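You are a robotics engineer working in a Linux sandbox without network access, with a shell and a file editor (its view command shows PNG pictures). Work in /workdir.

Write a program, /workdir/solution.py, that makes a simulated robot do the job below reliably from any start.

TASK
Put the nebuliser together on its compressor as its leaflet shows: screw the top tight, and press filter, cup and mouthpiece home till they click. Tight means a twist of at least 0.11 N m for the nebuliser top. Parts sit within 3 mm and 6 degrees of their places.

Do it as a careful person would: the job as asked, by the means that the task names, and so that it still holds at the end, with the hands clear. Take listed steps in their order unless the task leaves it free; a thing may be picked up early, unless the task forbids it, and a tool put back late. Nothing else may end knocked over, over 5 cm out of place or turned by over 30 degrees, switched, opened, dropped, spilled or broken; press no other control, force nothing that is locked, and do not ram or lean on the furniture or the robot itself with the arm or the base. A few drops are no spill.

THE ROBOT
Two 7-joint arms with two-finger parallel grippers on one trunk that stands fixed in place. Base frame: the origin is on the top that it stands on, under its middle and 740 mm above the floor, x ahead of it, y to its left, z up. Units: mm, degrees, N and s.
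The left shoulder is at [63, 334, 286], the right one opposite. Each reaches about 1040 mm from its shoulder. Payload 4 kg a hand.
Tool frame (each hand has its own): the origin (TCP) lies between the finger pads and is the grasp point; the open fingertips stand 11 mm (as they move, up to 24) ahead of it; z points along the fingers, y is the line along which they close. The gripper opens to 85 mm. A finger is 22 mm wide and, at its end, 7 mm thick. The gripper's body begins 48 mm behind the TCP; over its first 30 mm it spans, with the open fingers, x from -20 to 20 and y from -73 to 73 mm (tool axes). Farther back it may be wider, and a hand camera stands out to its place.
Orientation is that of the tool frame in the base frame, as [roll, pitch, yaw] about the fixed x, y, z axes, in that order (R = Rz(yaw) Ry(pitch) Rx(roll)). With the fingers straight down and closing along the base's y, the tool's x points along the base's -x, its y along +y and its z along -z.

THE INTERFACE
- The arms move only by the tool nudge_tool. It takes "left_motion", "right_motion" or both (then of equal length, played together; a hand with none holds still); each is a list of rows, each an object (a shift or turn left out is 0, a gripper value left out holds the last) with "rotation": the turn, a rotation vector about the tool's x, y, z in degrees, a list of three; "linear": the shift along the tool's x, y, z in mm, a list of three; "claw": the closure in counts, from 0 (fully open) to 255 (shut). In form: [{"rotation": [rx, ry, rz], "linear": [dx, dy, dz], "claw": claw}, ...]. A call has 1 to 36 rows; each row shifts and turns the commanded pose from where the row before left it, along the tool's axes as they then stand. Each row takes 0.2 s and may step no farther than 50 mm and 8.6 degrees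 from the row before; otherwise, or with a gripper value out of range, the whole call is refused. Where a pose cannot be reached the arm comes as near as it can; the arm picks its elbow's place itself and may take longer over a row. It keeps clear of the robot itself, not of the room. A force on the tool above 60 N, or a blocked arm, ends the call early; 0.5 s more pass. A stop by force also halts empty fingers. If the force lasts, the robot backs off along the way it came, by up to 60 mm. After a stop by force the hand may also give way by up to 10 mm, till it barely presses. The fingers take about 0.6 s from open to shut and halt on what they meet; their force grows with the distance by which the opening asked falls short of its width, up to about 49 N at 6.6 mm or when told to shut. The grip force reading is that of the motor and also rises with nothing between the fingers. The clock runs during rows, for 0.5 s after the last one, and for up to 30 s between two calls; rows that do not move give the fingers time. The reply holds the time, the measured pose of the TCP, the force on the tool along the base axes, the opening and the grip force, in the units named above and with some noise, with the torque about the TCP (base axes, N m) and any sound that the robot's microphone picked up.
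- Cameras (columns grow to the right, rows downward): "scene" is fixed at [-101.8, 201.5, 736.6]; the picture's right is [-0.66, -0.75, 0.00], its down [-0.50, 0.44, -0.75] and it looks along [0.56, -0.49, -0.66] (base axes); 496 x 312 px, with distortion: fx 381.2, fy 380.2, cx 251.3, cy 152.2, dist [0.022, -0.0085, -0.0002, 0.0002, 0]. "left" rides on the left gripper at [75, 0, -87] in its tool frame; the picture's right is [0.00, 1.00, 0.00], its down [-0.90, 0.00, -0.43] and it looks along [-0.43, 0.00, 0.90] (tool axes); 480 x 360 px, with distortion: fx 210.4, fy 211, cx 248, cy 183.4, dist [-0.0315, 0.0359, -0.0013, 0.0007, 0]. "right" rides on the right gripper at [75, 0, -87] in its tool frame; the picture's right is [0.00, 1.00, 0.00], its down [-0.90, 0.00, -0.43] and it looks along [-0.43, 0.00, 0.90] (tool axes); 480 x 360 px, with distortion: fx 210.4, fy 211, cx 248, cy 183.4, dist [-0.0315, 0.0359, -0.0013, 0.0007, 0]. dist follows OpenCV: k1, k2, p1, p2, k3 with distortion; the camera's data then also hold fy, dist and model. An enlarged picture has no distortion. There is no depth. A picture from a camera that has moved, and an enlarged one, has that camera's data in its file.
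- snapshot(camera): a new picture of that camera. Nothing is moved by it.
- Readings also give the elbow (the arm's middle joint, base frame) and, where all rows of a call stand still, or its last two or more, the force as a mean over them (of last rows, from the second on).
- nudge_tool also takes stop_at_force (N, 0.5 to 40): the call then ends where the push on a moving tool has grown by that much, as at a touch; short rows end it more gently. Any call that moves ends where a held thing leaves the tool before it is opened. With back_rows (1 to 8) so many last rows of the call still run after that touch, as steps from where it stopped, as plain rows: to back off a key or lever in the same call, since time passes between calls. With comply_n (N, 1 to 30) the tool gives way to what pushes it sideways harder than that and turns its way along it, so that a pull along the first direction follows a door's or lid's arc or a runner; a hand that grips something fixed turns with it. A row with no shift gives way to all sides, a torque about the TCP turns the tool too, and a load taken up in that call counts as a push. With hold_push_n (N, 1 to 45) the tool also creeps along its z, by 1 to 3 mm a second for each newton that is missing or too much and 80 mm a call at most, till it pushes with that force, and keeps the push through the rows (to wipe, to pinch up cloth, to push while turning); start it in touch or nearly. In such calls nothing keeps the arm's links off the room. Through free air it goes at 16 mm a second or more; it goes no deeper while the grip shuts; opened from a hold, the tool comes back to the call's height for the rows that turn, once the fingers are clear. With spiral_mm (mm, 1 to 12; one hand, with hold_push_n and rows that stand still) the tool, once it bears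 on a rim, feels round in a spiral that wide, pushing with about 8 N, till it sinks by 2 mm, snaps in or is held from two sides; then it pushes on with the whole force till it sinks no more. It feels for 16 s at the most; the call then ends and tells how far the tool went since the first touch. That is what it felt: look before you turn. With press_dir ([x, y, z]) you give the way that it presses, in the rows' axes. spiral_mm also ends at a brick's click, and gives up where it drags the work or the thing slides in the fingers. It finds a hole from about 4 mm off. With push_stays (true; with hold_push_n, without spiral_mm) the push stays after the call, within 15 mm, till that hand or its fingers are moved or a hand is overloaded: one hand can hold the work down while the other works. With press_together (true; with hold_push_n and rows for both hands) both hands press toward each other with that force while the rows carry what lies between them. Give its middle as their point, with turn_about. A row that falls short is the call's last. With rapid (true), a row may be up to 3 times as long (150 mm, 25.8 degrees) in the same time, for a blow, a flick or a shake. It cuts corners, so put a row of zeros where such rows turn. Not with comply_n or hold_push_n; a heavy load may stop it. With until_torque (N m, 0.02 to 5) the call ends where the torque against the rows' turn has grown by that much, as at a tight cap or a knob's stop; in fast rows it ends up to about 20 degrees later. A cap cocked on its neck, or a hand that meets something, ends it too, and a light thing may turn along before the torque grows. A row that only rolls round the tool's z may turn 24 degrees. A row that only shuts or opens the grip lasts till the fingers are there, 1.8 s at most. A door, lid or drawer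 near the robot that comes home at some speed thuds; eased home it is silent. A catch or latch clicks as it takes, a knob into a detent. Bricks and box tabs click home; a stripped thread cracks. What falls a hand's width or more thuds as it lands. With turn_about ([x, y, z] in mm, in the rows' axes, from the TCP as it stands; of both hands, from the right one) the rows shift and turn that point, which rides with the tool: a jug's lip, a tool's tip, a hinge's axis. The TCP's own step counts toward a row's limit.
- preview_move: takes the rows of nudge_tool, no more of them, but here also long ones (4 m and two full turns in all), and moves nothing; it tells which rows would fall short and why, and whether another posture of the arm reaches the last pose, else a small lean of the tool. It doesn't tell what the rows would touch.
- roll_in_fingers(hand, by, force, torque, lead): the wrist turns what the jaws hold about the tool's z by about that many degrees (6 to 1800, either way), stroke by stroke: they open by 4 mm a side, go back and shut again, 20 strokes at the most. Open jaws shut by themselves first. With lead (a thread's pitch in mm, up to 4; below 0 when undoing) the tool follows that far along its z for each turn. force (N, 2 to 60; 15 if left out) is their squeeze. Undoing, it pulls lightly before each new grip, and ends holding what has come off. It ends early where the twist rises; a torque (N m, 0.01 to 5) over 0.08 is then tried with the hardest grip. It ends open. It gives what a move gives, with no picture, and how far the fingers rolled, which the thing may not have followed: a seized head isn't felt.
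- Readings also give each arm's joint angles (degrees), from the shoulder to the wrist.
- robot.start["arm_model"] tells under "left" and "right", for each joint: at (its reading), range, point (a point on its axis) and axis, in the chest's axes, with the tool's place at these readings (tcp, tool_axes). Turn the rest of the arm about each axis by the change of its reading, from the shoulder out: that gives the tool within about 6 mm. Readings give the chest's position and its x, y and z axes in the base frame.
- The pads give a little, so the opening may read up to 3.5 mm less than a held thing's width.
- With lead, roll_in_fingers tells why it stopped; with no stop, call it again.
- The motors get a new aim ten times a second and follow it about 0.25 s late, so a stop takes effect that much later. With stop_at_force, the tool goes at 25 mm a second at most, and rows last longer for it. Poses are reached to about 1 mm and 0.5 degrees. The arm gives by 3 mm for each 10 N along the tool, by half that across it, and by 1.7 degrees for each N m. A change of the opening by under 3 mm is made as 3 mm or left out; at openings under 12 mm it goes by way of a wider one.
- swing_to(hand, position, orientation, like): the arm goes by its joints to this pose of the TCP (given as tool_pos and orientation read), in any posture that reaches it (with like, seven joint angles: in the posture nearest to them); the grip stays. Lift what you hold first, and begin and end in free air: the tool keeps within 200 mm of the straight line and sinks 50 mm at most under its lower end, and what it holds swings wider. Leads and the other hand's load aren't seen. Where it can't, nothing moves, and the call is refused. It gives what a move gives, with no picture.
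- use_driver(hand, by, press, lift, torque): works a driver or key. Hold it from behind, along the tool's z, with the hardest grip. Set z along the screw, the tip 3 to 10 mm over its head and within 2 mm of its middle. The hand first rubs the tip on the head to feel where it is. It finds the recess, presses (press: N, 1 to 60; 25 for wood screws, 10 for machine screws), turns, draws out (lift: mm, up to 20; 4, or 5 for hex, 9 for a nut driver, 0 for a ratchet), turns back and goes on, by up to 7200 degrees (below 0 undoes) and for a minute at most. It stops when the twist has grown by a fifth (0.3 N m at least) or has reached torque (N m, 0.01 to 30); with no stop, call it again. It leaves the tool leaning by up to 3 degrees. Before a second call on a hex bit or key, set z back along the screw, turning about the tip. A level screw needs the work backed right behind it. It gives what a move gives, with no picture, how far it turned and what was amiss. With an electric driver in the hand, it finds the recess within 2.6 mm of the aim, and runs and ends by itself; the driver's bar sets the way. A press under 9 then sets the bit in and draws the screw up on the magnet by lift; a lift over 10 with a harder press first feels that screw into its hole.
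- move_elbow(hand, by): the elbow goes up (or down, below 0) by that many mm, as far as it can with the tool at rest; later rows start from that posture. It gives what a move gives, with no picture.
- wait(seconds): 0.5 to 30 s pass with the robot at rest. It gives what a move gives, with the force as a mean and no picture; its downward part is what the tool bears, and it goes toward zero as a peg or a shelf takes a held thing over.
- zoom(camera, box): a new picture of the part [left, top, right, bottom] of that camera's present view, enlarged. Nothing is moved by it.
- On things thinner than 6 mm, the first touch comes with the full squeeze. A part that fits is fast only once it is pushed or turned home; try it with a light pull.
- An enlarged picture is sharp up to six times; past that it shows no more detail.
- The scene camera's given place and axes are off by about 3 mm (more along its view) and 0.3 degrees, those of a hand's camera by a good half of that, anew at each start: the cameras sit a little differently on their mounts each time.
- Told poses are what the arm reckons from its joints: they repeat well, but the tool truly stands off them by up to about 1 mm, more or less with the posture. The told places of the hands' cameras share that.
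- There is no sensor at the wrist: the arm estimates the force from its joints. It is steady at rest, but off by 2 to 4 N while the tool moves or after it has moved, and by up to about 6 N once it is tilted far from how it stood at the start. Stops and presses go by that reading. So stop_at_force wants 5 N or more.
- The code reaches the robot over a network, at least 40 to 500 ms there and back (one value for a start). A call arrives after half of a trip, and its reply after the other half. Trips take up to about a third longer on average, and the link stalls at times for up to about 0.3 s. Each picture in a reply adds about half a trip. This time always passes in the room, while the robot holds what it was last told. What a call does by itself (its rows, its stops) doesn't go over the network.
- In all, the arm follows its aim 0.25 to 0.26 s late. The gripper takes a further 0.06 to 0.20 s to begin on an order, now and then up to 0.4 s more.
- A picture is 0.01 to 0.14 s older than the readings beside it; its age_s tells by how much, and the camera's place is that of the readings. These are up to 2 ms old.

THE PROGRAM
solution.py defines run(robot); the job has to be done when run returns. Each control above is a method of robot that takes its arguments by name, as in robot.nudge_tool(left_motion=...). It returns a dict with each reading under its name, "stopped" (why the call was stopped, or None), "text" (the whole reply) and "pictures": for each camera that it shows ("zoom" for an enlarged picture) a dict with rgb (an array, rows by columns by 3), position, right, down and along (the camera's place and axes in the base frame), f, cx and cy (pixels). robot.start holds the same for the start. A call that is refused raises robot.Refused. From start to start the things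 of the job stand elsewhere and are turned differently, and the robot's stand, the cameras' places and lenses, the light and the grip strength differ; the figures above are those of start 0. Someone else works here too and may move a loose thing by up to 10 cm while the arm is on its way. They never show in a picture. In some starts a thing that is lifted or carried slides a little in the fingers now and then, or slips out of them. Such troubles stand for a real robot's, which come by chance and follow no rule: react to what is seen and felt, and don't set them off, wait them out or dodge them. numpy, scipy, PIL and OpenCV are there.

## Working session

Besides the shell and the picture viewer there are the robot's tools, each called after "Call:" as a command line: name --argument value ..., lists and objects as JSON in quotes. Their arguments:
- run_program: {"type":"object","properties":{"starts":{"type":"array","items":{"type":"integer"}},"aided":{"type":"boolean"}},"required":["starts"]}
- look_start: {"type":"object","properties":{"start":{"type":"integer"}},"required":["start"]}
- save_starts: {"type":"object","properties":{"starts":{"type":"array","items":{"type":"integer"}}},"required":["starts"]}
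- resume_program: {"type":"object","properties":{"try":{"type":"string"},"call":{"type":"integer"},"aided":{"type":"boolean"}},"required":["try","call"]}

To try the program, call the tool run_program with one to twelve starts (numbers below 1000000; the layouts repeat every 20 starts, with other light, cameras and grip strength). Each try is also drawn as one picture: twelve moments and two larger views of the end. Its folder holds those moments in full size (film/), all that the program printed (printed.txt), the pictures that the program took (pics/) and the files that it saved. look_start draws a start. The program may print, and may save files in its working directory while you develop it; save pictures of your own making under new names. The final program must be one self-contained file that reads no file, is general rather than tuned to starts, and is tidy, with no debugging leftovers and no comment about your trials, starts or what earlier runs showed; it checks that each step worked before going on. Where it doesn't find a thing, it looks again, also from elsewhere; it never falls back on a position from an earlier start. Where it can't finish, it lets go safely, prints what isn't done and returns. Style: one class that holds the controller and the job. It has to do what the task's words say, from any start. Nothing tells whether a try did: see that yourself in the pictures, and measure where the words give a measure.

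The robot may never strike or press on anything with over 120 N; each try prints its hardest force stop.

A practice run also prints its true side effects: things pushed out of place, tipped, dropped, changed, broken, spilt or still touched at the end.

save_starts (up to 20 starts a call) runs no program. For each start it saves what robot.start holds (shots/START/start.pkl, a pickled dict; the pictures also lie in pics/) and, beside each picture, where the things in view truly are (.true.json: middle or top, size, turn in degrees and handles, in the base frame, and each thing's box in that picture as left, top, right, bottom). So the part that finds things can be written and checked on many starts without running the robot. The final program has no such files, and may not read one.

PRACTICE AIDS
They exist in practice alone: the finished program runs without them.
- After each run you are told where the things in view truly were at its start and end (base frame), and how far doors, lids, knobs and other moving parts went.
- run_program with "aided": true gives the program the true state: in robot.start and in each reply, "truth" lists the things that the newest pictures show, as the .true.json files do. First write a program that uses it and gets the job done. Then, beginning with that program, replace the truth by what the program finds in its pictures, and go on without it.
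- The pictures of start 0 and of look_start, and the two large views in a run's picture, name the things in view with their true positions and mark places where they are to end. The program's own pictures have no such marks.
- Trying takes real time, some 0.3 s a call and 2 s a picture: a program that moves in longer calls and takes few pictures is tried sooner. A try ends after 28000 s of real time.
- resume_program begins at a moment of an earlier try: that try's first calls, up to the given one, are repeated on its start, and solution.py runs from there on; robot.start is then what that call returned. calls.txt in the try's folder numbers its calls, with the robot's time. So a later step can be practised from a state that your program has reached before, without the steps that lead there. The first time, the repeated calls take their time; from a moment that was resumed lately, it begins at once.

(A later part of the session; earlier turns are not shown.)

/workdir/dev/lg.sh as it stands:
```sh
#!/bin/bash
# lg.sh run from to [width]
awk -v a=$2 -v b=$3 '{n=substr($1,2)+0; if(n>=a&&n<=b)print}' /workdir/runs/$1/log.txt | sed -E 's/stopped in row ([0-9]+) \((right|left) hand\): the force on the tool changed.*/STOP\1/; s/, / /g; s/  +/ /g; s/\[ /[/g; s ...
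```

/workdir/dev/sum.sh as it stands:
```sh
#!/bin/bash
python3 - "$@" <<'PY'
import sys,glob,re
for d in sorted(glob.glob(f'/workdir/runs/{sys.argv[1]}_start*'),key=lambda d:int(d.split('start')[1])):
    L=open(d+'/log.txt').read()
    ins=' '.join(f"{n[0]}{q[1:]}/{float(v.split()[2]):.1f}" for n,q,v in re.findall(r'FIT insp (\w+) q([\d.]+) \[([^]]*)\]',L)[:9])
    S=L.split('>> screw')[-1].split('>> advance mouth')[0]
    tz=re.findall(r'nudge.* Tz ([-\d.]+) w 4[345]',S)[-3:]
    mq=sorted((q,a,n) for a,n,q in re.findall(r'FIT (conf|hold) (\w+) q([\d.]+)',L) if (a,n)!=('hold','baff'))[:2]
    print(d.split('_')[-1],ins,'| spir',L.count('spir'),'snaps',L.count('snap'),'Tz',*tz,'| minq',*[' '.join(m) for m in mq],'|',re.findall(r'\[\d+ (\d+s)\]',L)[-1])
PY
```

Call:
run_program --starts '[67,71,73,74,76,78,79,80,81,82,83,84]' --aided true

```text
start 67: the program ran to its end; ended at 682 s after 466 calls; force stops 0; side effects: none; picture: runs/037_start67/film.png
truly, at the start (base frame, mm): nebuliser compressor middle [294.0, -161.0, 46.0], turned 162.0 degrees; green baffle middle [236.0, -38.0, 28.0], turned -80.0 degrees; yellow air filter middle [308.0, -280.0, 11.0], turned -26.0 degrees; medicine cup middle [141.0, -180.0, 19.0], turned 46.0 degrees; white mouthpiece middle [283.0, -355.0, 13.0], turned 148.0 degrees; nebuliser leaflet middle [535.0, -151.0, 133.0], turned -85.0 degrees; teal pot lid middle [419.0, 133.0, 6.0], turned -54.0 degrees; yellow pot lid middle [350.0, 57.0, 6.0], turned -65.0 degrees; red pot lid middle [348.0, 132.0, 6.0], turned -76.0 degrees; blue pot lid middle [273.0, 58.0, 6.0], turned -87.0 degrees; carousel leaflet middle [577.0, 330.0, 133.0], turned -90.0 degrees; purple pot lid middle [272.0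, 131.0, 6.0], turned -98.0 degrees
truly, at the end (base frame, mm): nebuliser compressor middle [270.0, -179.0, 46.0], turned 164.0 degrees; yellow air filter middle [232.0, -151.0, 89.0], turned 93.0 degrees; medicine cup middle [307.0, -181.0, 107.0], turned -15.0 degrees; nebuliser top middle [307.0, -181.0, 147.0], turned -161.0 degrees; white mouthpiece middle [311.0, -168.0, 169.0], turned 164.0 degrees; nebuliser leaflet middle [535.0, -151.0, 133.0], turned -85.0 degrees; carousel leaflet middle [577.0, 330.0, 133.0], turned -90.0 degrees; carousel base middle [308.0, 290.0, 41.0], turned -90.0 degrees; yellow pot lid middle [350.0, 57.0, 6.0], turned -65.0 degrees; blue pot lid middle [273.0, 58.0, 6.0], turned -87.0 degrees
[54] Setback: the compressor is no longer where it was.
(hands changed)
(cup) (cup) (hands changed)
(mou) (mou) The nebuliser is put together.

start 71: the program ran to its end; ended at 656 s after 384 calls; force stops 0; side effects: none; picture: runs/037_start71/film.png
truly, at the start (base frame, mm): nebuliser compressor middle [414.0, -80.0, 46.0], turned 71.0 degrees; green baffle middle [459.0, -230.0, 28.0], turned 137.0 degrees; yellow air filter middle [381.0, -275.0, 11.0], turned 106.0 degrees; medicine cup middle [145.0, -127.0, 19.0], turned -4.0 degrees; nebuliser top middle [277.0, -182.0, 23.0], turned 54.0 degrees; white mouthpiece middle [172.0, -232.0, 13.0], turned 106.0 degrees; nebuliser leaflet middle [621.0, -162.0, 133.0], turned -92.0 degrees; yellow pot lid middle [400.0, 107.0, 6.0], turned -65.0 degrees; teal pot lid middle [469.0, 183.0, 6.0], turned -54.0 degrees; red pot lid middle [398.0, 182.0, 6.0], turned -76.0 degrees; blue pot lid middle [323.0, 108.0, 6.0], turned -87.0 degrees; carousel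 leaflet middle [627.0, 380.0, 133.0], turned -90.0 degrees
truly, at the end (base frame, mm): nebuliser compressor middle [413.0, -80.0, 46.0], turned 71.0 degrees; green baffle middle [409.0, -117.0, 126.0], turned -167.0 degrees; yellow air filter middle [443.0, -43.0, 89.0], turned 132.0 degrees; medicine cup middle [409.0, -116.0, 107.0], turned -49.0 degrees; nebuliser top middle [409.0, -116.0, 147.0], turned -175.0 degrees; white mouthpiece middle [422.0, -121.0, 170.0], turned 71.0 degrees; nebuliser leaflet middle [621.0, -162.0, 133.0], turned -92.0 degrees; carousel base middle [358.0, 340.0, 41.0], turned -90.0 degrees; carousel leaflet middle [627.0, 380.0, 133.0], turned -90.0 degrees; yellow pot lid middle [400.0, 107.0, 6.0], turned -65.0 degrees; purple pot lid middle [322.0, 181.0, 6.0], turned -98.0 degrees; red pot lid middle [398.0, 182.0, 6.0], turned -76.0 degrees; green pot lid middle [256.0, 180.0, 6.0], turned -120.0 degrees; blue pot lid middle [323.0, 108.0, 6.0], turned -87.0 degrees
(cup) (cup) (mou) The nebuliser is put together.

start 73: the program ran to its end; ended at 557 s after 443 calls; force stops 0; side effects: neb mouth is still touched; picture: runs/037_start73/film.png
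truly, at the start (base frame, mm): nebuliser compressor middle [408.0, -230.0, 46.0], turned 98.0 degrees; green baffle middle [296.0, -199.0, 28.0], turned -32.0 degrees; yellow air filter middle [441.0, -19.0, 11.0], turned -70.0 degrees; medicine cup middle [198.0, -339.0, 19.0], turned 163.0 degrees; nebuliser top middle [189.0, -118.0, 23.0], turned -91.0 degrees; white mouthpiece middle [278.0, -13.0, 13.0], turned -8.0 degrees; nebuliser leaflet middle [616.0, -133.0, 133.0], turned -91.0 degrees; yellow pot lid middle [400.0, 107.0, 6.0], turned -65.0 degrees; teal pot lid middle [469.0, 183.0, 6.0], turned -54.0 degrees; red pot lid middle [398.0, 182.0, 6.0], turned -76.0 degrees; blue pot lid middle [323.0, 108.0, 6.0], turned -87.0 degrees; purple pot lid middle [322.0, 181.0, 6.0], turned -98.0 degrees; orange pot lid middle [254.0, 109.0, 6.0], turned -109.0 degrees; green pot lid middle [256.0, 180.0, 6.0], turned -120.0 degrees; carousel leaflet middle [627.0, 380.0, 133.0], turned -90.0 degrees
truly, at the end (base frame, mm): nebuliser compressor middle [409.0, -230.0, 46.0], turned 94.0 degrees; yellow air filter middle [422.0, -185.0, 89.0], turned -14.0 degrees; white mouthpiece middle [280.0, -38.0, 79.0], turned -8.0 degrees; orange pot lid middle [254.0, 109.0, 6.0], turned -109.0 degrees; blue pot lid middle [323.0, 108.0, 6.0], turned -87.0 degrees; yellow pot lid middle [400.0, 107.0, 6.0], turned -65.0 degrees; green pot lid middle [256.0, 180.0, 6.0], turned -120.0 degrees; purple pot lid middle [322.0, 181.0, 6.0], turned -98.0 degrees; red pot lid middle [398.0, 182.0, 6.0], turned -76.0 degrees; teal pot lid middle [469.0, 183.0, 6.0], turned -54.0 degrees; nebuliser leaflet middle [616.0, -133.0, 133.0], turned -91.0 degrees; carousel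 base middle [358.0, 340.0, 41.0], turned -90.0 degrees; carousel leaflet middle [627.0, 380.0, 133.0], turned -90.0 degrees
[41] Setback: the filter has slipped out of the hand.
(fil) (fil) (cup) (mou) [395] Setback: swing_to was refused: it found no way there; nothing moved.
[396] Setback: swing_to was refused: it found no way there; nothing moved.
[397] Setback: swing_to was refused: it found no way there; nothing moved.
[398] Setback: swing_to was refused: it found no way there; nothing moved.
[399] Setback: swing_to was refused: it found no way there; nothing moved.
[400] Setback: swing_to was refused: it found no way there; nothing moved.
[401] Setback: swing_to was refused: it found no way there; nothing moved.
[402] Setback: swing_to was refused: it found no way there; nothing moved.
[403] Setback: swing_to was refused: it found no way there; nothing moved.
[404] Setback: swing_to was refused: it found no way there; nothing moved.
[405] Setback: swing_to was refused: it found no way there; nothing moved.
[406] Setback: swing_to was refused: it found no way there; nothing moved.
[407] Setback: swing_to was refused: it found no way there; nothing moved.
[408] Setback: swing_to was refused: it found no way there; nothing moved.
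[409] Setback: swing_to was refused: it found no way there; nothing moved.
[410] Setback: swing_to was refused: it found no way there; nothing moved.
[411] Setback: swing_to was refused: it found no way there; nothing moved.
[412] Setback: swing_to was refused: it found no way there; nothing moved.
[413] Setback: swing_to was refused: it found no way there; nothing moved.
[414] Setback: swing_to was refused: it found no way there; nothing moved.
(mou) Setback: swing_to was refused: it found no way there; nothing moved.
(mou) Setback: swing_to was refused: it found no way there; nothing moved.
(mou) Setback: swing_to was refused: it found no way there; nothing moved.
Setback: swing_to was refused: it found no way there; nothing moved.
Not done: mouthpiece.

start 74: the program ran to its end; ended at 804 s after 465 calls; force stops 0; side effects: none; picture: runs/037_start74/film.png
truly, at the start (base frame, mm): nebuliser compressor middle [409.0, -113.0, 46.0], turned 175.0 degrees; green baffle middle [190.0, -378.0, 28.0], turned -103.0 degrees; yellow air filter middle [340.0, -402.0, 11.0], turned 154.0 degrees; medicine cup middle [234.0, -243.0, 19.0], turned 37.0 degrees; nebuliser top middle [399.0, -268.0, 23.0], turned 30.0 degrees; white mouthpiece middle [241.0, -123.0, 13.0], turned 13.0 degrees; nebuliser leaflet middle [611.0, -229.0, 133.0], turned -89.0 degrees; yellow pot lid middle [400.0, 7.0, 6.0], turned -65.0 degrees; blue pot lid middle [323.0, 8.0, 6.0], turned -87.0 degrees; teal pot lid middle [469.0, 83.0, 6.0], turned -54.0 degrees; red pot lid middle [398.0, 82.0, 6.0], turned -76.0 degrees; purple pot lid middle [322.0, 81.0, 6.0], turned -98.0 degrees; orange pot lid middle [254.0, 9.0, 6.0], turned -109.0 degrees; green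 pot lid middle [256.0, 80.0, 6.0], turned -120.0 degrees
truly, at the end (base frame, mm): nebuliser compressor middle [409.0, -113.0, 46.0], turned 175.0 degrees; yellow air filter middle [366.0, -93.0, 89.0], turned -151.0 degrees; medicine cup middle [445.0, -108.0, 107.0], turned -5.0 degrees; nebuliser top middle [445.0, -108.0, 147.0], turned -140.0 degrees; white mouthpiece middle [447.0, -94.0, 169.0], turned 175.0 degrees; nebuliser leaflet middle [611.0, -229.0, 133.0], turned -89.0 degrees; yellow pot lid middle [400.0, 7.0, 6.0], turned -65.0 degrees; blue pot lid middle [323.0, 8.0, 6.0], turned -87.0 degrees; orange pot lid middle [254.0, 9.0, 6.0], turned -109.0 degrees; carousel base middle [358.0, 240.0, 41.0], turned -90.0 degrees; red pot lid middle [398.0, 82.0, 6.0], turned -76.0 degrees; teal pot lid middle [469.0, 83.0, 6.0], turned -54.0 degrees; purple pot lid middle [322.0, 81.0, 6.0], turned -98.0 degrees; carousel leaflet middle [627.0, 280.0, 133.0], turned -90.0 degrees; green pot lid middle [256.0, 80.0, 6.0], turned -120.0 degrees
(cup) (cup) (mou) [412] Setback: the mouthpiece has slipped out of the hand.
The nebuliser is put together.

start 76: the program ran to its end; ended at 1712 s after 1234 calls; force stops 0; side effects: none; picture: runs/037_start76/film.png
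truly, at the start (base frame, mm): nebuliser compressor middle [419.0, -142.0, 46.0], turned -51.0 degrees; green baffle middle [279.0, -338.0, 28.0], turned -28.0 degrees; yellow air filter middle [292.0, -283.0, 11.0], turned 76.0 degrees; medicine cup middle [168.0, -350.0, 19.0], turned -19.0 degrees; nebuliser top middle [435.0, -325.0, 23.0], turned -114.0 degrees; white mouthpiece middle [227.0, -124.0, 13.0], turned -101.0 degrees; yellow pot lid middle [400.0, 7.0, 6.0], turned -65.0 degrees; blue pot lid middle [323.0, 8.0, 6.0], turned -87.0 degrees; orange pot lid middle [254.0, 9.0, 6.0], turned -109.0 degrees; red pot lid middle [398.0, 82.0, 6.0], turned -76.0 degrees; purple pot lid middle [322.0, 81.0, 6.0], turned -98.0 degrees; teal pot lid middle [469.0, 83.0, 6.0], turned -54.0 degrees; green pot lid middle [256.0, 80.0, 6.0], turned -120.0 degrees; nebuliser leaflet middle [627.0, -260.0, 133.0], turned -90.0 degrees
truly, at the end (base frame, mm): nebuliser compressor middle [419.0, -142.0, 46.0], turned -51.0 degrees; green baffle middle [390.0, -119.0, 126.0], turned 11.0 degrees; yellow air filter middle [434.0, -186.0, 89.0], turned 55.0 degrees; medicine cup middle [390.0, -119.0, 107.0], turned -52.0 degrees; nebuliser top middle [390.0, -119.0, 147.0], turned 141.0 degrees; white mouthpiece middle [386.0, -360.0, 19.0], turned -62.0 degrees; nebuliser leaflet middle [627.0, -260.0, 133.0], turned -90.0 degrees; yellow pot lid middle [400.0, 7.0, 6.0], turned -65.0 degrees; blue pot lid middle [323.0, 8.0, 6.0], turned -87.0 degrees; orange pot lid middle [254.0, 9.0, 6.0], turned -109.0 degrees; carousel base middle [358.0, 240.0, 41.0], turned -90.0 degrees; red pot lid middle [398.0, 82.0, 6.0], turned -76.0 degrees; teal pot lid middle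 [469.0, 83.0, 6.0], turned -54.0 degrees; purple pot lid middle [322.0, 81.0, 6.0], turned -98.0 degrees; carousel leaflet middle [627.0, 280.0, 133.0], turned -90.0 degrees; green pot lid middle [256.0, 80.0, 6.0], turned -120.0 degrees
(cup) (cup) (mou) (mou) [355] Setback: the mouthpiece has slipped out of the hand.
(mou) (mou) (mou) [422] Setback: the mouthpiece has slipped out of the hand.
[476] Setback: the mouthpiece doesn't sit in its place.
[530] Setback: the mouthpiece doesn't sit in its place.
[584] Setback: the mouthpiece doesn't sit in its place.
[638] Setback: the mouthpiece doesn't sit in its place.
[692] Setback: the mouthpiece doesn't sit in its place.
[746] Setback: the mouthpiece doesn't sit in its place.
[800] Setback: the mouthpiece doesn't sit in its place.
[854] Setback: the mouthpiece doesn't sit in its place.
[908] Setback: the mouthpiece doesn't sit in its place.
[962] Setback: the mouthpiece doesn't sit in its place.
[1016] Setback: the mouthpiece doesn't sit in its place.
[1070] Setback: the mouthpiece doesn't sit in its place.
[1124] Setback: the mouthpiece doesn't sit in its place.
[1178] Setback: the mouthpiece doesn't sit in its place.
[1232] Setback: the mouthpiece doesn't sit in its place.
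Not done: mouthpiece.

start 78: the program ran to its end; ended at 550 s after 428 calls; force stops 0; side effects: none; picture: runs/037_start78/film.png
truly, at the start (base frame, mm): nebuliser compressor middle [367.0, -307.0, 46.0], turned -52.0 degrees; green baffle middle [258.0, -36.0, 28.0], turned 42.0 degrees; yellow air filter middle [213.0, -249.0, 11.0], turned 133.0 degrees; medicine cup middle [179.0, -8.0, 19.0], turned -37.0 degrees; nebuliser top middle [112.0, -127.0, 23.0], turned 134.0 degrees; white mouthpiece middle [359.0, -107.0, 13.0], turned 41.0 degrees; nebuliser leaflet middle [577.0, -220.0, 133.0], turned -90.0 degrees; yellow pot lid middle [350.0, 57.0, 6.0], turned -65.0 degrees; teal pot lid middle [419.0, 133.0, 6.0], turned -54.0 degrees; red pot lid middle [348.0, 132.0, 6.0], turned -76.0 degrees; blue pot lid middle [273.0, 58.0, 6.0], turned -87.0 degrees
truly, at the end (base frame, mm): nebuliser compressor middle [367.0, -307.0, 46.0], turned -52.0 degrees; green baffle middle [338.0, -283.0, 126.0], turned -8.0 degrees; yellow air filter middle [381.0, -352.0, 89.0], turned 50.0 degrees; medicine cup middle [338.0, -283.0, 107.0], turned 127.0 degrees; nebuliser top middle [338.0, -283.0, 147.0], turned -7.0 degrees; white mouthpiece middle [327.0, -292.0, 169.0], turned -53.0 degrees; nebuliser leaflet middle [577.0, -220.0, 133.0], turned -90.0 degrees; carousel leaflet middle [577.0, 330.0, 133.0], turned -90.0 degrees; carousel base middle [308.0, 290.0, 41.0], turned -90.0 degrees; yellow pot lid middle [350.0, 57.0, 6.0], turned -65.0 degrees; blue pot lid middle [273.0, 58.0, 6.0], turned -87.0 degrees; orange pot lid middle [204.0, 59.0, 6.0], turned -109.0 degrees
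(cup) (cup) [232] Setback: the top has slipped out of the hand.
(top) (mou) The nebuliser is put together.

start 79: the program ran to its end; ended at 617 s after 434 calls; force stops 0; side effects: none; picture: runs/037_start79/film.png
truly, at the start (base frame, mm): nebuliser compressor middle [418.0, -66.0, 46.0], turned -4.0 degrees; green baffle middle [191.0, -224.0, 28.0], turned -95.0 degrees; yellow air filter middle [357.0, -262.0, 11.0], turned -33.0 degrees; medicine cup middle [224.0, -80.0, 19.0], turned -167.0 degrees; nebuliser top middle [337.0, -196.0, 23.0], turned -34.0 degrees; white mouthpiece middle [361.0, -360.0, 13.0], turned -137.0 degrees; nebuliser leaflet middle [620.0, -95.0, 133.0], turned -90.0 degrees; yellow pot lid middle [400.0, 107.0, 6.0], turned -65.0 degrees; teal pot lid middle [469.0, 183.0, 6.0], turned -54.0 degrees; blue pot lid middle [323.0, 108.0, 6.0], turned -87.0 degrees; red pot lid middle [398.0, 182.0, 6.0], turned -76.0 degrees; purple pot lid middle [322.0, 181.0, 6.0], turned -98.0 degrees; orange pot lid middle [254.0, 109.0, 6.0], turned -109.0 degrees; green pot lid middle [256.0, 180.0, 6.0], turned -120.0 degrees
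truly, at the end (base frame, mm): nebuliser compressor middle [418.0, -66.0, 46.0], turned -4.0 degrees; yellow air filter middle [461.0, -85.0, 89.0], turned 24.0 degrees; medicine cup middle [382.0, -72.0, 107.0], turned 176.0 degrees; nebuliser top middle [382.0, -72.0, 147.0], turned 142.0 degrees; white mouthpiece middle [380.0, -86.0, 169.0], turned -5.0 degrees; nebuliser leaflet middle [620.0, -95.0, 133.0], turned -90.0 degrees; carousel base middle [358.0, 340.0, 41.0], turned -90.0 degrees; carousel leaflet middle [627.0, 380.0, 133.0], turned -90.0 degrees; yellow pot lid middle [400.0, 107.0, 6.0], turned -65.0 degrees; purple pot lid middle [322.0, 181.0, 6.0], turned -98.0 degrees; red pot lid middle [398.0, 182.0, 6.0], turned -76.0 degrees; blue pot lid middle [323.0, 108.0, 6.0], turned -87.0 degrees; green pot lid middle [256.0, 180.0, 6.0], turned -120.0 degrees
(cup) [101] Setback: the cup doesn't lie as it was seen.
(cup) (cup) (mou) (mou) The nebuliser is put together.

start 80: the program ran to its end; ended at 530 s after 392 calls; force stops 0; side effects: none; picture: runs/037_start80/film.png
truly, at the start (base frame, mm): nebuliser compressor middle [290.0, -84.0, 46.0], turned 175.0 degrees; green baffle middle [149.0, -197.0, 28.0], turned -155.0 degrees; yellow air filter middle [387.0, -247.0, 11.0], turned 34.0 degrees; medicine cup middle [245.0, -399.0, 19.0], turned 28.0 degrees; nebuliser top middle [296.0, -324.0, 23.0], turned -173.0 degrees; white mouthpiece middle [311.0, -236.0, 13.0], turned 115.0 degrees; nebuliser leaflet middle [560.0, -161.0, 133.0], turned -95.0 degrees; yellow pot lid middle [350.0, 57.0, 6.0], turned -65.0 degrees; teal pot lid middle [419.0, 133.0, 6.0], turned -54.0 degrees; blue pot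 lid middle [273.0, 58.0, 6.0], turned -87.0 degrees; red pot lid middle [348.0, 132.0, 6.0], turned -76.0 degrees
truly, at the end (base frame, mm): nebuliser compressor middle [290.0, -83.0, 46.0], turned 174.0 degrees; yellow air filter middle [248.0, -63.0, 89.0], turned 64.0 degrees; medicine cup middle [327.0, -79.0, 107.0], turned 53.0 degrees; nebuliser top middle [327.0, -79.0, 147.0], turned 19.0 degrees; white mouthpiece middle [328.0, -66.0, 169.0], turned 174.0 degrees; nebuliser leaflet middle [560.0, -161.0, 133.0], turned -95.0 degrees; carousel leaflet middle [577.0, 330.0, 133.0], turned -90.0 degrees; carousel base middle [308.0, 290.0, 41.0], turned -90.0 degrees; yellow pot lid middle [350.0, 57.0, 6.0], turned -65.0 degrees; blue pot lid middle [273.0, 58.0, 6.0], turned -87.0 degrees; orange pot lid middle [204.0, 59.0, 6.0], turned -109.0 degrees
[81] Setback: the cup doesn't lie as it was seen.
(cup) (cup) (mou) The nebuliser is put together.

start 81: the program ran to its end; ended at 564 s after 378 calls; force stops 0; side effects: none; picture: runs/037_start81/film.png
truly, at the start (base frame, mm): nebuliser compressor middle [356.0, -196.0, 46.0], turned 30.0 degrees; green baffle middle [203.0, -327.0, 28.0], turned 86.0 degrees; yellow air filter middle [424.0, -373.0, 11.0], turned -34.0 degrees; medicine cup middle [149.0, -76.0, 19.0], turned -90.0 degrees; nebuliser top middle [183.0, -186.0, 23.0], turned 21.0 degrees; white mouthpiece middle [223.0, -110.0, 13.0], turned 88.0 degrees; yellow pot lid middle [400.0, 7.0, 6.0], turned -65.0 degrees; teal pot lid middle [469.0, 83.0, 6.0], turned -54.0 degrees; nebuliser leaflet middle [612.0, -285.0, 133.0], turned -91.0 degrees; red pot lid middle [398.0, 82.0, 6.0], turned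 -76.0 degrees; blue pot lid middle [323.0, 8.0, 6.0], turned -87.0 degrees; purple pot lid middle [322.0, 81.0, 6.0], turned -98.0 degrees; orange pot lid middle [254.0, 9.0, 6.0], turned -109.0 degrees; green pot lid middle [256.0, 80.0, 6.0], turned -120.0 degrees; carousel leaflet middle [627.0, 280.0, 133.0], turned -90.0 degrees
truly, at the end (base frame, mm): nebuliser compressor middle [357.0, -196.0, 46.0], turned 30.0 degrees; yellow air filter middle [403.0, -188.0, 89.0], turned -3.0 degrees; medicine cup middle [329.0, -221.0, 107.0], turned 29.0 degrees; nebuliser top middle [329.0, -221.0, 147.0], turned 127.0 degrees; white mouthpiece middle [336.0, -233.0, 169.0], turned 30.0 degrees; nebuliser leaflet middle [612.0, -285.0, 133.0], turned -91.0 degrees; yellow pot lid middle [400.0, 7.0, 6.0], turned -65.0 degrees; blue pot lid middle [323.0, 8.0, 6.0], turned -87.0 degrees; orange pot lid middle [254.0, 9.0, 6.0], turned -109.0 degrees; carousel base middle [358.0, 240.0, 41.0], turned -90.0 degrees; red pot lid middle [398.0, 82.0, 6.0], turned -76.0 degrees; teal pot lid middle [469.0, 83.0, 6.0], turned -54.0 degrees; purple pot lid middle [322.0, 81.0, 6.0], turned -98.0 degrees; carousel leaflet middle [627.0, 280.0, 133.0], turned -90.0 degrees; green pot lid middle [256.0, 80.0, 6.0], turned -120.0 degrees; grey locking disc middle [318.0, 580.0, 9.0], turned -90.0 degrees
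[76] Setback: the cup doesn't lie as it was seen.
[86] Setback: the cup doesn't lie as it was seen.
(cup) (mou) The nebuliser is put together.

start 82: the program ran to its end; ended at 623 s after 431 calls; force stops 0; side effects: none; picture: runs/037_start82/film.png
truly, at the start (base frame, mm): nebuliser compressor middle [360.0, -162.0, 46.0], turned 139.0 degrees; green baffle middle [293.0, -12.0, 28.0], turned -161.0 degrees; yellow air filter middle [254.0, -370.0, 11.0], turned 117.0 degrees; medicine cup middle [195.0, -113.0, 19.0], turned -146.0 degrees; nebuliser top middle [210.0, -250.0, 23.0], turned 50.0 degrees; white mouthpiece middle [353.0, -379.0, 13.0], turned 137.0 degrees; nebuliser leaflet middle [577.0, -210.0, 133.0], turned -90.0 degrees; yellow pot lid middle [350.0, 57.0, 6.0], turned -65.0 degrees; teal pot lid middle [419.0, 133.0, 6.0], turned -54.0 degrees; red pot lid middle [348.0, 132.0, 6.0], turned -76.0 degrees; blue pot lid middle [273.0, 58.0, 6.0], turned -87.0 degrees; purple pot lid middle [272.0, 131.0, 6.0], turned -98.0 degrees
truly, at the end (base frame, mm): nebuliser compressor middle [360.0, -161.0, 46.0], turned 137.0 degrees; yellow air filter middle [339.0, -119.0, 89.0], turned 164.0 degrees; medicine cup middle [392.0, -180.0, 107.0], turned 16.0 degrees; nebuliser top middle [392.0, -180.0, 147.0], turned -94.0 degrees; white mouthpiece middle [401.0, -170.0, 169.0], turned 136.0 degrees; nebuliser leaflet middle [577.0, -210.0, 133.0], turned -90.0 degrees; carousel leaflet middle [577.0, 330.0, 133.0], turned -90.0 degrees; carousel base middle [308.0, 290.0, 41.0], turned -90.0 degrees; yellow pot lid middle [350.0, 57.0, 6.0], turned -65.0 degrees; blue pot lid middle [273.0, 58.0, 6.0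], turned -87.0 degrees
(cup) (cup) (mou) The nebuliser is put together.

start 83: the program ran to its end; ended at 863 s after 434 calls; force stops 0; side effects: none; picture: runs/037_start83/film.png
truly, at the start (base frame, mm): nebuliser compressor middle [361.0, -233.0, 46.0], turned 122.0 degrees; green baffle middle [225.0, -65.0, 28.0], turned -120.0 degrees; yellow air filter middle [288.0, -394.0, 11.0], turned 111.0 degrees; medicine cup middle [298.0, -83.0, 19.0], turned -51.0 degrees; nebuliser top middle [149.0, -84.0, 23.0], turned -113.0 degrees; white mouthpiece middle [206.0, -319.0, 13.0], turned -20.0 degrees; nebuliser leaflet middle [584.0, -163.0, 133.0], turned -93.0 degrees; yellow pot lid middle [400.0, 57.0, 6.0], turned -65.0 degrees; teal pot lid middle [469.0, 133.0, 6.0], turned -54.0 degrees; red pot lid middle [398.0, 132.0, 6.0], turned -76.0 degrees; blue pot lid middle [323.0, 58.0, 6.0], turned -87.0 degrees; purple pot lid middle [322.0, 131.0, 6.0], turned -98.0 degrees; carousel leaflet middle [627.0, 330.0, 133.0], turned -90.0 degrees; orange pot lid middle [254.0, 59.0, 6.0], turned -109.0 degrees; green pot lid middle [256.0, 130.0, 6.0], turned -120.0 degrees
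truly, at the end (base frame, mm): nebuliser compressor middle [346.0, -313.0, 46.0], turned 128.0 degrees; yellow air filter middle [331.0, -268.0, 89.0], turned -136.0 degrees; medicine cup middle [374.0, -336.0, 107.0], turned 128.0 degrees; nebuliser top middle [374.0, -336.0, 147.0], turned 15.0 degrees; white mouthpiece middle [206.0, -319.0, 13.0], turned -20.0 degrees; nebuliser leaflet middle [584.0, -163.0, 133.0], turned -93.0 degrees; yellow pot lid middle [400.0, 57.0, 6.0], turned -65.0 degrees; blue pot lid middle [323.0, 58.0, 6.0], turned -87.0 degrees; orange pot lid middle [254.0, 59.0, 6.0], turned -109.0 degrees
[32] Setback: the hand met something on its way.
(cup) (hands changed)
[288] Setback: there is no free way for the arm.
[293] Setback: there is no free way for the arm.
[298] Setback: there is no free way for the arm.
[302] Setback: there is no free way for the arm.
(hands changed)
(hands changed)
[335] Setback: there is no free way for the arm.
[336] Setback: there is no free way for the arm.
[341] Setback: there is no free way for the arm.
[347] Setback: there is no free way for the arm.
(hands changed)
(hands changed)
[375] Setback: there is no free way for the arm.
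[389] Setback: there is no free way for the arm.
[390] Setback: there is no free way for the arm.
[394] Setback: there is no free way for the arm.
(hands changed)
(hands changed)
[426] Setback: there is no free way for the arm.
[427] Setback: there is no free way for the arm.
[431] Setback: there is no free way for the arm.
[432] Setback: there is no free way for the arm.
Not done: mouthpiece.

start 84: the program ran to its end; ended at 478 s after 350 calls; force stops 0; side effects: none; picture: runs/037_start84/film.png
truly, at the start (base frame, mm): nebuliser compressor middle [407.0, -98.0, 46.0], turned 154.0 degrees; green baffle middle [268.0, -40.0, 28.0], turned -52.0 degrees; yellow air filter middle [249.0, -110.0, 11.0], turned 12.0 degrees; medicine cup middle [309.0, -267.0, 19.0], turned -87.0 degrees; nebuliser top middle [444.0, -234.0, 23.0], turned 125.0 degrees; white mouthpiece middle [191.0, -69.0, 13.0], turned 106.0 degrees; nebuliser leaflet middle [629.0, -146.0, 133.0], turned -91.0 degrees; yellow pot lid middle [400.0, 107.0, 6.0], turned -65.0 degrees; teal pot lid middle [469.0, 183.0, 6.0], turned -54.0 degrees; red pot lid middle [398.0, 182.0, 6.0], turned -76.0 degrees; blue pot lid middle [323.0, 108.0, 6.0], turned -87.0 degrees; purple pot lid middle [322.0, 181.0, 6.0], turned -98.0 degrees; carousel leaflet middle [627.0, 380.0, 133.0], turned -90.0 degrees; orange pot lid middle [254.0, 109.0, 6.0], turned -109.0 degrees; green pot lid middle [256.0, 180.0, 6.0], turned -120.0 degrees
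truly, at the end (base frame, mm): nebuliser compressor middle [407.0, -95.0, 46.0], turned 149.0 degrees; yellow air filter middle [378.0, -58.0, 89.0], turned 25.0 degrees; medicine cup middle [442.0, -107.0, 107.0], turned -91.0 degrees; nebuliser top middle [442.0, -107.0, 147.0], turned -86.0 degrees; white mouthpiece middle [449.0, -95.0, 170.0], turned 149.0 degrees; nebuliser leaflet middle [629.0, -146.0, 133.0], turned -91.0 degrees; carousel base middle [358.0, 340.0, 41.0], turned -90.0 degrees; carousel leaflet middle [627.0, 380.0, 133.0], turned -90.0 degrees; yellow pot lid middle [400.0, 107.0, 6.0], turned -65.0 degrees; purple pot lid middle [322.0, 181.0, 6.0], turned -98.0 degrees; red pot lid middle [398.0, 182.0, 6.0], turned -76.0 degrees; blue pot lid middle [323.0, 108.0, 6.0], turned -87.0 degrees; green pot lid middle [256.0, 180.0, 6.0], turned -120.0 degrees
(cup) (mou) The nebuliser is put together.
```

```bash
cd /workdir && dev/sum.sh 037; echo; dev/lg.sh 037_start73 380 397 200; echo; dev/lg.sh 037_start83 24 40 200;  echo; dev/lg.sh 037_start83 255 312 170
```

```text
start67 f.85/2.3 c.84/1.0 b.90/2.6 t.94/4.5 t.90/0.2 m.87/6.0 | spir 0 snaps 3 Tz 0.25 0.65 0.6 | minq 0.60 hold cup 0.64 conf comp | 682s
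start71 f.82/2.6 c.92/1.6 b.88/2.6 t.93/4.6 t.91/0.3 m.73/6.0 | spir 1 snaps 3 Tz 0.48 0.85 0.75 | minq 0.65 conf comp 0.67 conf comp | 656s
start73 f.80/2.0 c.89/1.1 b.75/1.0 t.92/4.5 t.93/-0.0 | spir 1 snaps 2 Tz 0.33 0.84 0.87 | minq 0.61 conf filt 0.65 conf comp | 557s
start74 f.77/2.1 c.96/1.1 b.79/-0.1 t.93/3.9 t.93/-0.2 m.94/5.5 | spir 1 snaps 3 Tz 0.32 0.94 0.83 | minq 0.62 conf comp 0.62 conf mout | 803s
start76 f.76/1.5 c.91/1.5 b.85/2.6 t.91/4.8 t.91/0.5 m.52/12.4 m.41/9.1 m.51/13.0 m.49/11.7 | spir 0 snaps 2 Tz 0.24 0.87 0.59 | minq 0.72 hold cup 0.72 hold filt | 1712s
start78 f.73/1.3 c.96/1.3 b.92/2.2 t.91/4.4 t.92/0.4 m.95/5.1 | spir 0 snaps 3 Tz 0.24 0.81 0.68 | minq 0.70 conf cup 0.71 hold filt | 550s
start79 f.78/1.4 c.91/1.3 b.83/0.8 t.93/4.5 t.92/0.3 m.89/4.9 | spir 0 snaps 3 Tz 0.32 0.82 0.84 | minq 0.66 conf mout 0.66 hold cup | 616s
start80 f.81/2.7 c.94/2.2 b.79/1.7 t.92/4.7 t.91/0.4 m.86/5.7 | spir 0 snaps 3 Tz 0.02 0.87 0.76 | minq 0.60 conf mout 0.66 conf comp | 530s
start81 f.76/2.0 c.95/1.2 b.87/0.0 t.92/4.4 t.91/0.3 m.78/6.7 | spir 0 snaps 3 Tz 0.28 0.93 0.72 | minq 0.61 hold mout 0.66 conf cup | 564s
start82 f.79/1.9 c.94/1.8 b.84/2.4 t.92/4.8 t.91/0.5 m.79/4.9 | spir 0 snaps 3 Tz 0.39 0.88 1.07 | minq 0.60 conf comp 0.60 conf comp | 623s
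start83 f.77/1.1 c.90/1.6 b.92/3.1 t.90/4.9 t.89/0.5 | spir 0 snaps 2 Tz 0.36 0.74 0.63 | minq 0.57 conf filt 0.58 conf filt | 863s
start84 f.78/2.7 c.96/1.2 b.73/1.7 t.90/4.6 t.93/0.5 m.84/5.6 | spir 0 snaps 3 Tz 0.02 0.91 0.71 | minq 0.62 hold cup 0.63 conf mout | 478s

[380] FIT insp top q0.93 [0. 0.1 -0. ] [-0. -0. -0.] err [-0.2 -0.2 0.1] tilt 0/0
[380] >> advance mouthpiece
[380] >> survey
[381] swing [400.4 -199.9 319.9] [179.8 0.1 -0.1] F [-0.3 0.9 0.4] Tz 0.11 w 56.8 0.0 
[383] FIT conf mout q0.88 [-0.1 -0.1 -0. ] [0.1 0. 0. ] err [0.6 -0.2 0.5] tilt 90/90
[384] FIT conf comp q0.93 [-0.1 -0. -0.1] [0. 0. 0.] err [-0. -0.1 0. ] tilt 0/0
[384] >> best_grasp mouthpiece
[384] -> lean 20 w 56 cpu 0.1 [42. 36. -0. 135. -104. 16. -39.]
[384] >> pick mouthpiece
[385] nudge [400.5 -200.0 319.8] [179.9 0.1 -0.1] F [-0.3 0.9 0.4] Tz 0.11 w 68.9 0.0 
[386] swing [278.0 -49.1 92.3] [175.9 19.9 -100.4] F [0.2 0.0 0.9] Tz 0.04 w 68.9 0.1 
[387] FIT conf mout q0.82 [-0.5 0.4 0. ] [0.1 0. -0. ] err [0.1 0.2 0.5] tilt 90/90
[388] nudge stop [277.8 -36.5 59.8] [175.8 19.9 -100.4] F [0.4 -0.3 1.1] Tz 0.15 w 68.9 0.1 
[389] FIT conf mout q0.84 [-0.2 0.1 0. ] [0. 0. -0.] err [-0.1 0.4 0.6] tilt 90/90
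[390] nudge stop [277.2 -23.3 27.2] [175.9 19.9 -100.3] F [0.1 -0.8 1.3] Tz 0.07 w 68.9 0.1 
[391] FIT conf mout q0.79 [0.2 -0.2 0. ] [-0.2 -0. -0. ] err [0.1 0.2 0.6] tilt 90/90
[392] nudge [277.3 -23.3 27.5] [175.9 19.9 -100.4] F [0.0 -0.7 1.4] Tz 0.07 w 56.4 36.2 
[393] FIT conf mout q0.80 [-0.4 0.4 -0. ] [-0.9 -0.1 -0. ] err [-0.3 0.5 0.5] tilt 90/90
[394] nudge stop [277.7 -23.9 62.2] [175.7 20.0 -100.0] F [0.4 -0.1 0.4] Tz -0.03 w 56.4 35.9 
[395] FIT hold mout q0.85 [0.1 1.4 -0.7] [0.2 -2.4 0.2] err [0.1 1.3 -0.3] tilt 93/90
[395] >> lay_down
[395] >> stopover
[395] -> [188. -78. 2.] tilt 7 cpu 0.8
[395] !! swing_to was refused: it found no way there; nothing moved
[395] >> back_off
[396] nudge [279.0 -48.8 93.1] [175.7 20.0 -100.0] F [0.4 0.1 0.0] Tz 0.1 w 56.4 36.0 
[396] >> advance mouthpiece
[396] >> survey
[396] !! swing_to was refused: it found no way there; nothing moved
[396] >> back_off
[397] nudge [279.0 -48.8 93.1] [175.8 20.0 -100.0] F [0.4 0.2 0.0] Tz 0.09 w 56.4 36.0 
[397] >> advance mouthpiece
[397] >> survey
[397] !! swing_to was refused: it found no way there; nothing moved
[397] >> back_off

[24] swing [357.9 -243.6 244.5] [179.8 -0.2 60.5] F [-0.6 -0.2 -0.8] Tz -0.14 w 85.3 0.1 
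[25] swing [342.7 -238.8 289.9] [-179.9 -0.2 17.9] F [-1.3 0.6 -0.1] Tz -0.08 w 85.3 0.0 
[26] wait seco [342.7 -238.9 289.7] [-179.9 -0.2 17.9] F [-1.2 0.7 -0.1] Tz -0.08 w 85.3 0.1 
[27] CAM [1.32 0.86 -2.02 -0.17 -0.16 -0.08]
[27] >> best_grasp filter
[27] -> lean 10 w 27 cpu 1.2 [-13. 32. -0. 135. 6. 23. 7.]
[27] >> pick filter
[28] nudge [342.7 -238.9 289.7] [-179.9 -0.2 17.9] F [-1.3 0.7 -0.1] Tz -0.08 w 39.7 0.1 
[29] swing [304.5 -394.6 99.2] [-179.8 10.3 0.1] F [-2.3 -2.4 1.3] Tz 0.14 w 39.1 0.1 
[30] MOVED compressor ([361.0 -233.0 46.0] 27) [341.0 -312.0 46.0] 0
[30] FIT conf filt q0.57 [-3.2 -1.1 -0. ] [0. -0. 0.] err [-0.6 -1. -0.5] tilt 0/0
[31] ID filter q0.67 [287.5 -395. 13. ] tilt 0
[32] nudge stop [300.6 -394.8 92.6] [-179.7 10.7 0.4] F [-3.3 -4.6 0.8] Tz 0.31 w 39.7 0.2 ['STOP1
[32] !! the hand met something on its way
[32] >> back_off
[33] nudge [305.2 -394.1 98.5] [-180.0 10.8 0.0] F [-3.8 -4.4 -0.9] Tz -0.14 w 39.7 0.1 
[33] >> advance filter
[33] >> survey
[34] swing [400.0 -199.8 320.4] [179.8 0.0 -0.1] F [-0.5 0.5 -2.0] Tz -0.09 w 39.7 0.0 
[36] FIT LOST comp q0.15 [4.6 -8.6 -0. ] [-0. -0. 1.3] err [19. 71.2 -0. ] tilt 0/0
[37] FIT conf cup q0.94 [-1.9 0.5 1.9] [-0. 0.1 0.5] err [-0.3 -0.1 0.1] tilt 90/90
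[38] FIT conf filt q0.58 [0.9 0. 0. ] [0. -0. 0.] err [0.3 -1. -0.5] tilt 0/0
[39] ID compressor q0.25 [249.1 19.7 78. ] tilt 0
[40] ID compressor q0.85 [345.5 -313.3 78. ] tilt 0
[40] >> best_grasp filter
[40] -> lean 30 w 27 cpu 0.3 [-50. 39. -0. 136. -50. 33. -6.]
[40] >> pick filter

[255] nudge [373.9 -336.3 151.3] [-180.0 0.2 39.7] F [-1.3 -0.1 5.9] Tz 0.24 w 44.7 35.5 
[256] FIT conf comp q0.78 [-0.2 0.1 0. ] [0. -0. -0.] err [-0.8 -0.1 0.2] tilt 0/0
[257] nudge [373.8 -336.3 151.3] [-179.9 0.2 35.9] F [-1.6 -0.1 2.4] Tz 0.24 w 44.7 36.0 
[258] FIT conf comp q0.79 [0.2 0.1 0. ] [0. -0. 0.] err [-0.7 -0. 0.2] tilt 0/0
[259] nudge [373.8 -336.2 151.2] [180.0 0.2 32.0] F [-1.0 -1.3 1.7] Tz 0.25 w 44.7 35.6 
[260] FIT conf comp q0.77 [-0.1 -0.3 0. ] [0. -0. -0.1] err [-0.8 -0.3 0.2] tilt 0/0
[261] nudge [373.8 -336.2 151.2] [180.0 0.2 28.0] F [-1.4 -0.1 2.0] Tz 0.23 w 44.7 36.0 
[262] FIT conf comp q0.77 [0.4 -0. -0. ] [0. -0. -0.] err [-0.4 -0.4 0.2] tilt 0/0
[263] nudge [373.8 -336.2 151.2] [180.0 0.2 24.0] F [-0.6 -0.5 2.3] Tz 0.18 w 44.7 35.9 
[264] FIT conf comp q0.75 [-0.2 0.3 -0. ] [0. -0. 0.] err [-0.6 -0.1 0.2] tilt 0/0
[265] nudge [373.8 -336.2 151.1] [180.0 0.2 19.8] F [-0.5 0.4 3.1] Tz 0.36 w 44.7 35.9 
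[266] FIT conf comp q0.75 [-0. -0.2 0. ] [0. -0. -0.] err [-0.6 -0.4 0.2] tilt 0/0
[267] nudge [374.1 -336.1 151.0] [179.9 0.2 17.0] F [0.2 -0.1 2.1] Tz 0.74 w 44.7 35.7 
[268] FIT conf comp q0.73 [0.1 0. -0. ] [0. -0. -0.] err [-0.5 -0.3 0.2] tilt 0/0
[269] nudge [374.2 -336.1 151.0] [-179.9 -0.1 12.5] F [0.4 -0.3 3.3] Tz 0.63 w 44.7 35.6 
[270] FIT conf comp q0.72 [0. 0.3 0. ] [0. 0. -0.] err [-0.5 -0. 0.2] tilt 0/0
[271] nudge [374.1 -336.2 149.8] [-179.9 -0.1 11.5] F [1.0 0.3 0.1] Tz 0.01 w 58.0 0.2 
[272] nudge [373.2 -335.9 220.3] [-179.9 -0.2 11.5] F [0.6 0.6 -0.1] Tz -0.12 w 58.0 0.1 
[273] swing [374.3 -336.5 263.3] [179.8 0.1 -1.3] F [-1.8 0.8 -0.7] Tz -0.06 w 58.0 0.0 
[274] FIT conf comp q0.83 [0. -0.2 -0. ] [0. 0. 0.2] err [-0.5 -0.2 0.2] tilt 0/0
[275] FIT insp top q0.89 [-0.1 -0. 0.5] [0. 0. 0.] err [0.3 -0.6 0.6] tilt 0/0
[275] >> advance mouthpiece
[275] >> survey
[276] swing [399.8 -199.9 320.2] [179.7 -0.1 0.1] F [-0.2 0.0 -1.4] Tz 0.21 w 58.0 0.0 
[278] FIT conf comp q0.84 [0.1 -0.1 -0.1] [0. -0. -0.] err [-0.4 -0.3 0.1] tilt 0/0
[278] >> best_grasp mouthpiece
[278] >> best_grasp mouthpiece
[278] >> change_hands
[279] swing [399.7 -199.8 320.3] [179.8 -0.1 0.0] F [-0.2 0.1 -1.4] Tz 0.22 w 58.0 0.1 
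[280] swing [406.9 -447.5 360.2] [179.8 0.0 -15.0] F [0.3 0.8 0.1] Tz 0.03 w 58.0 0.1 
[281] swing [249.6 -640.0 399.7] [180.0 0.1 -29.9] F [-0.1 0.9 -1.4] Tz 0.06 w 58.0 0.0 
[282] swing [458.8 239.3 416.0] [-179.0 1.0 -73.7] F [-1.5 -0.4 1.6] Tz -0.07 w 85.3 0.1 
[283] swing [493.5 21.5 386.5] [-178.7 0.0 -36.8] F [-0.7 2.6 1.0] Tz 0.06 w 85.3 0.0 
[284] swing [400.4 -199.9 320.1] [-179.9 -0.1 -0.3] F [-1.9 0.5 1.2] Tz 0.01 w 85.3 0.0 
[284] >> advance mouthpiece
[284] >> survey
[285] swing [400.4 -200.0 320.2] [-179.9 0.0 -0.3] F [-1.8 0.6 1.1] Tz 0.02 w 85.3 0.0 
[287] FIT conf mout q0.90 [-1.8 2.3 0.4] [0. 0. -0.] err [1.4 2.1 0.2] tilt 90/90
[288] FIT conf comp q0.88 [-0.1 1.6 -1.6] [0. -0. -0.3] err [-0.5 1.2 -1.5] tilt 0/0
[288] >> calibrate
[288] !! there is no free way for the arm
[288] >> back_off
[289] nudge [400.4 -199.9 320.2] [-179.9 0.0 -0.3] F [-1.8 0.6 1.2] Tz 0.0 w 85.3 0.1 
[289] >> advance mouthpiece
[289] >> survey
[290] swing [400.4 -199.9 320.2] [-179.9 0.0 -0.3] F [-1.9 0.4 1.2] Tz -0.01 w 85.3 0.1 
[292] FIT conf mout q0.90 [-0.1 -0. -0.1] [-0. -0. -0.] err [1.3 2. 0.1] tilt 90/90
[293] FIT conf comp q0.89 [0. -0. -0.] [0. -0. -0.] err [-0.5 1.2 -1.5] tilt 0/0
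[293] >> calibrate
[293] !! there is no free way for the arm
[293] >> back_off
[294] nudge [400.4 -199.9 320.2] [-179.9 0.0 -0.3] F [-1.8 0.5 1.2] Tz 0.01 w 85.3 0.0 
[294] >> advance mouthpiece
[294] >> survey
[295] swing [400.4 -200.0 320.2] [-179.9 0.0 -0.3] F [-1.9 0.5 1.2] Tz 0.01 w 85.3 0.1 
[297] FIT conf mout q0.90 [0. 0. 0.1] [-0.1 -0. -0. ] err [1.4 2. 0.1] tilt 90/90
[298] FIT conf comp q0.88 [0. 0. 0.] [0. -0. 0.] err [-0.4 1.3 -1.5] tilt 0/0
[298] >> calibrate
[298] !! there is no free way for the arm
[298] >> back_off
[299] nudge [400.4 -200.0 320.2] [-179.9 0.0 -0.3] F [-1.8 0.5 1.2] Tz 0.01 w 85.3 0.0 
[299] >> advance mouthpiece
[299] >> survey
[300] swing [229.9 -109.5 290.1] [180.0 0.0 0.2] F [-0.3 0.2 0.2] Tz 0.22 w 85.3 0.0 
[302] ID mouthpiece q0.92 [201. -317.3 12.9] tilt 90
[302] >> calibrate
[302] !! there is no free way for the arm
[302] >> back_off
[303] nudge [229.9 -109.8 290.1] [-179.9 0.0 0.2] F [-0.2 0.1 0.2] Tz 0.22 w 85.3 0.0 
[303] >> advance mouthpiece
[303] >> change_hands
[304] swing [400.2 -200.2 319.8] [-179.9 0.0 0.2] F [-3.3 0.9 0.6] Tz 0.04 w 85.3 0.1 
[305] swing [497.5 26.7 386.4] [-180.0 0.0 -36.2] F [-1.1 0.4 0.3] Tz -0.01 w 85.3 0.0 
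[306] swing [460.0 243.2 415.1] [180.0 -0.2 -73.3] F [-2.1 1.2 0.3] Tz 0.04 w 85.3 0.1 
[307] swing [329.6 380.1 400.5] [-179.9 -0.2 -109.6] F [-1.5 -0.8 0.7] Tz 0.18 w 85.3 0.2 
[308] swing [406.9 -447.3 360.1] [180.0 -0.2 -15.0] F [0.3 -0.5 -1.8] Tz 0.01 w 58.0 0.1 
[309] swing [399.5 -199.8 319.6] [179.7 -0.1 -0.1] F [-0.6 0.9 -0.2] Tz 0.12 w 58.0 0.1 
[309] >> survey
[310] swing [289.3 -360.3 289.9] [179.9 -0.1 -0.2] F [0.9 1.0 -0.3] Tz 0.07 w 58.0 0.0 
[312] FIT conf comp q0.89 [0.7 -1. -1. ] [-0. 0. 0.2] err [0.3 0.3 -2.5] tilt 0/0
```

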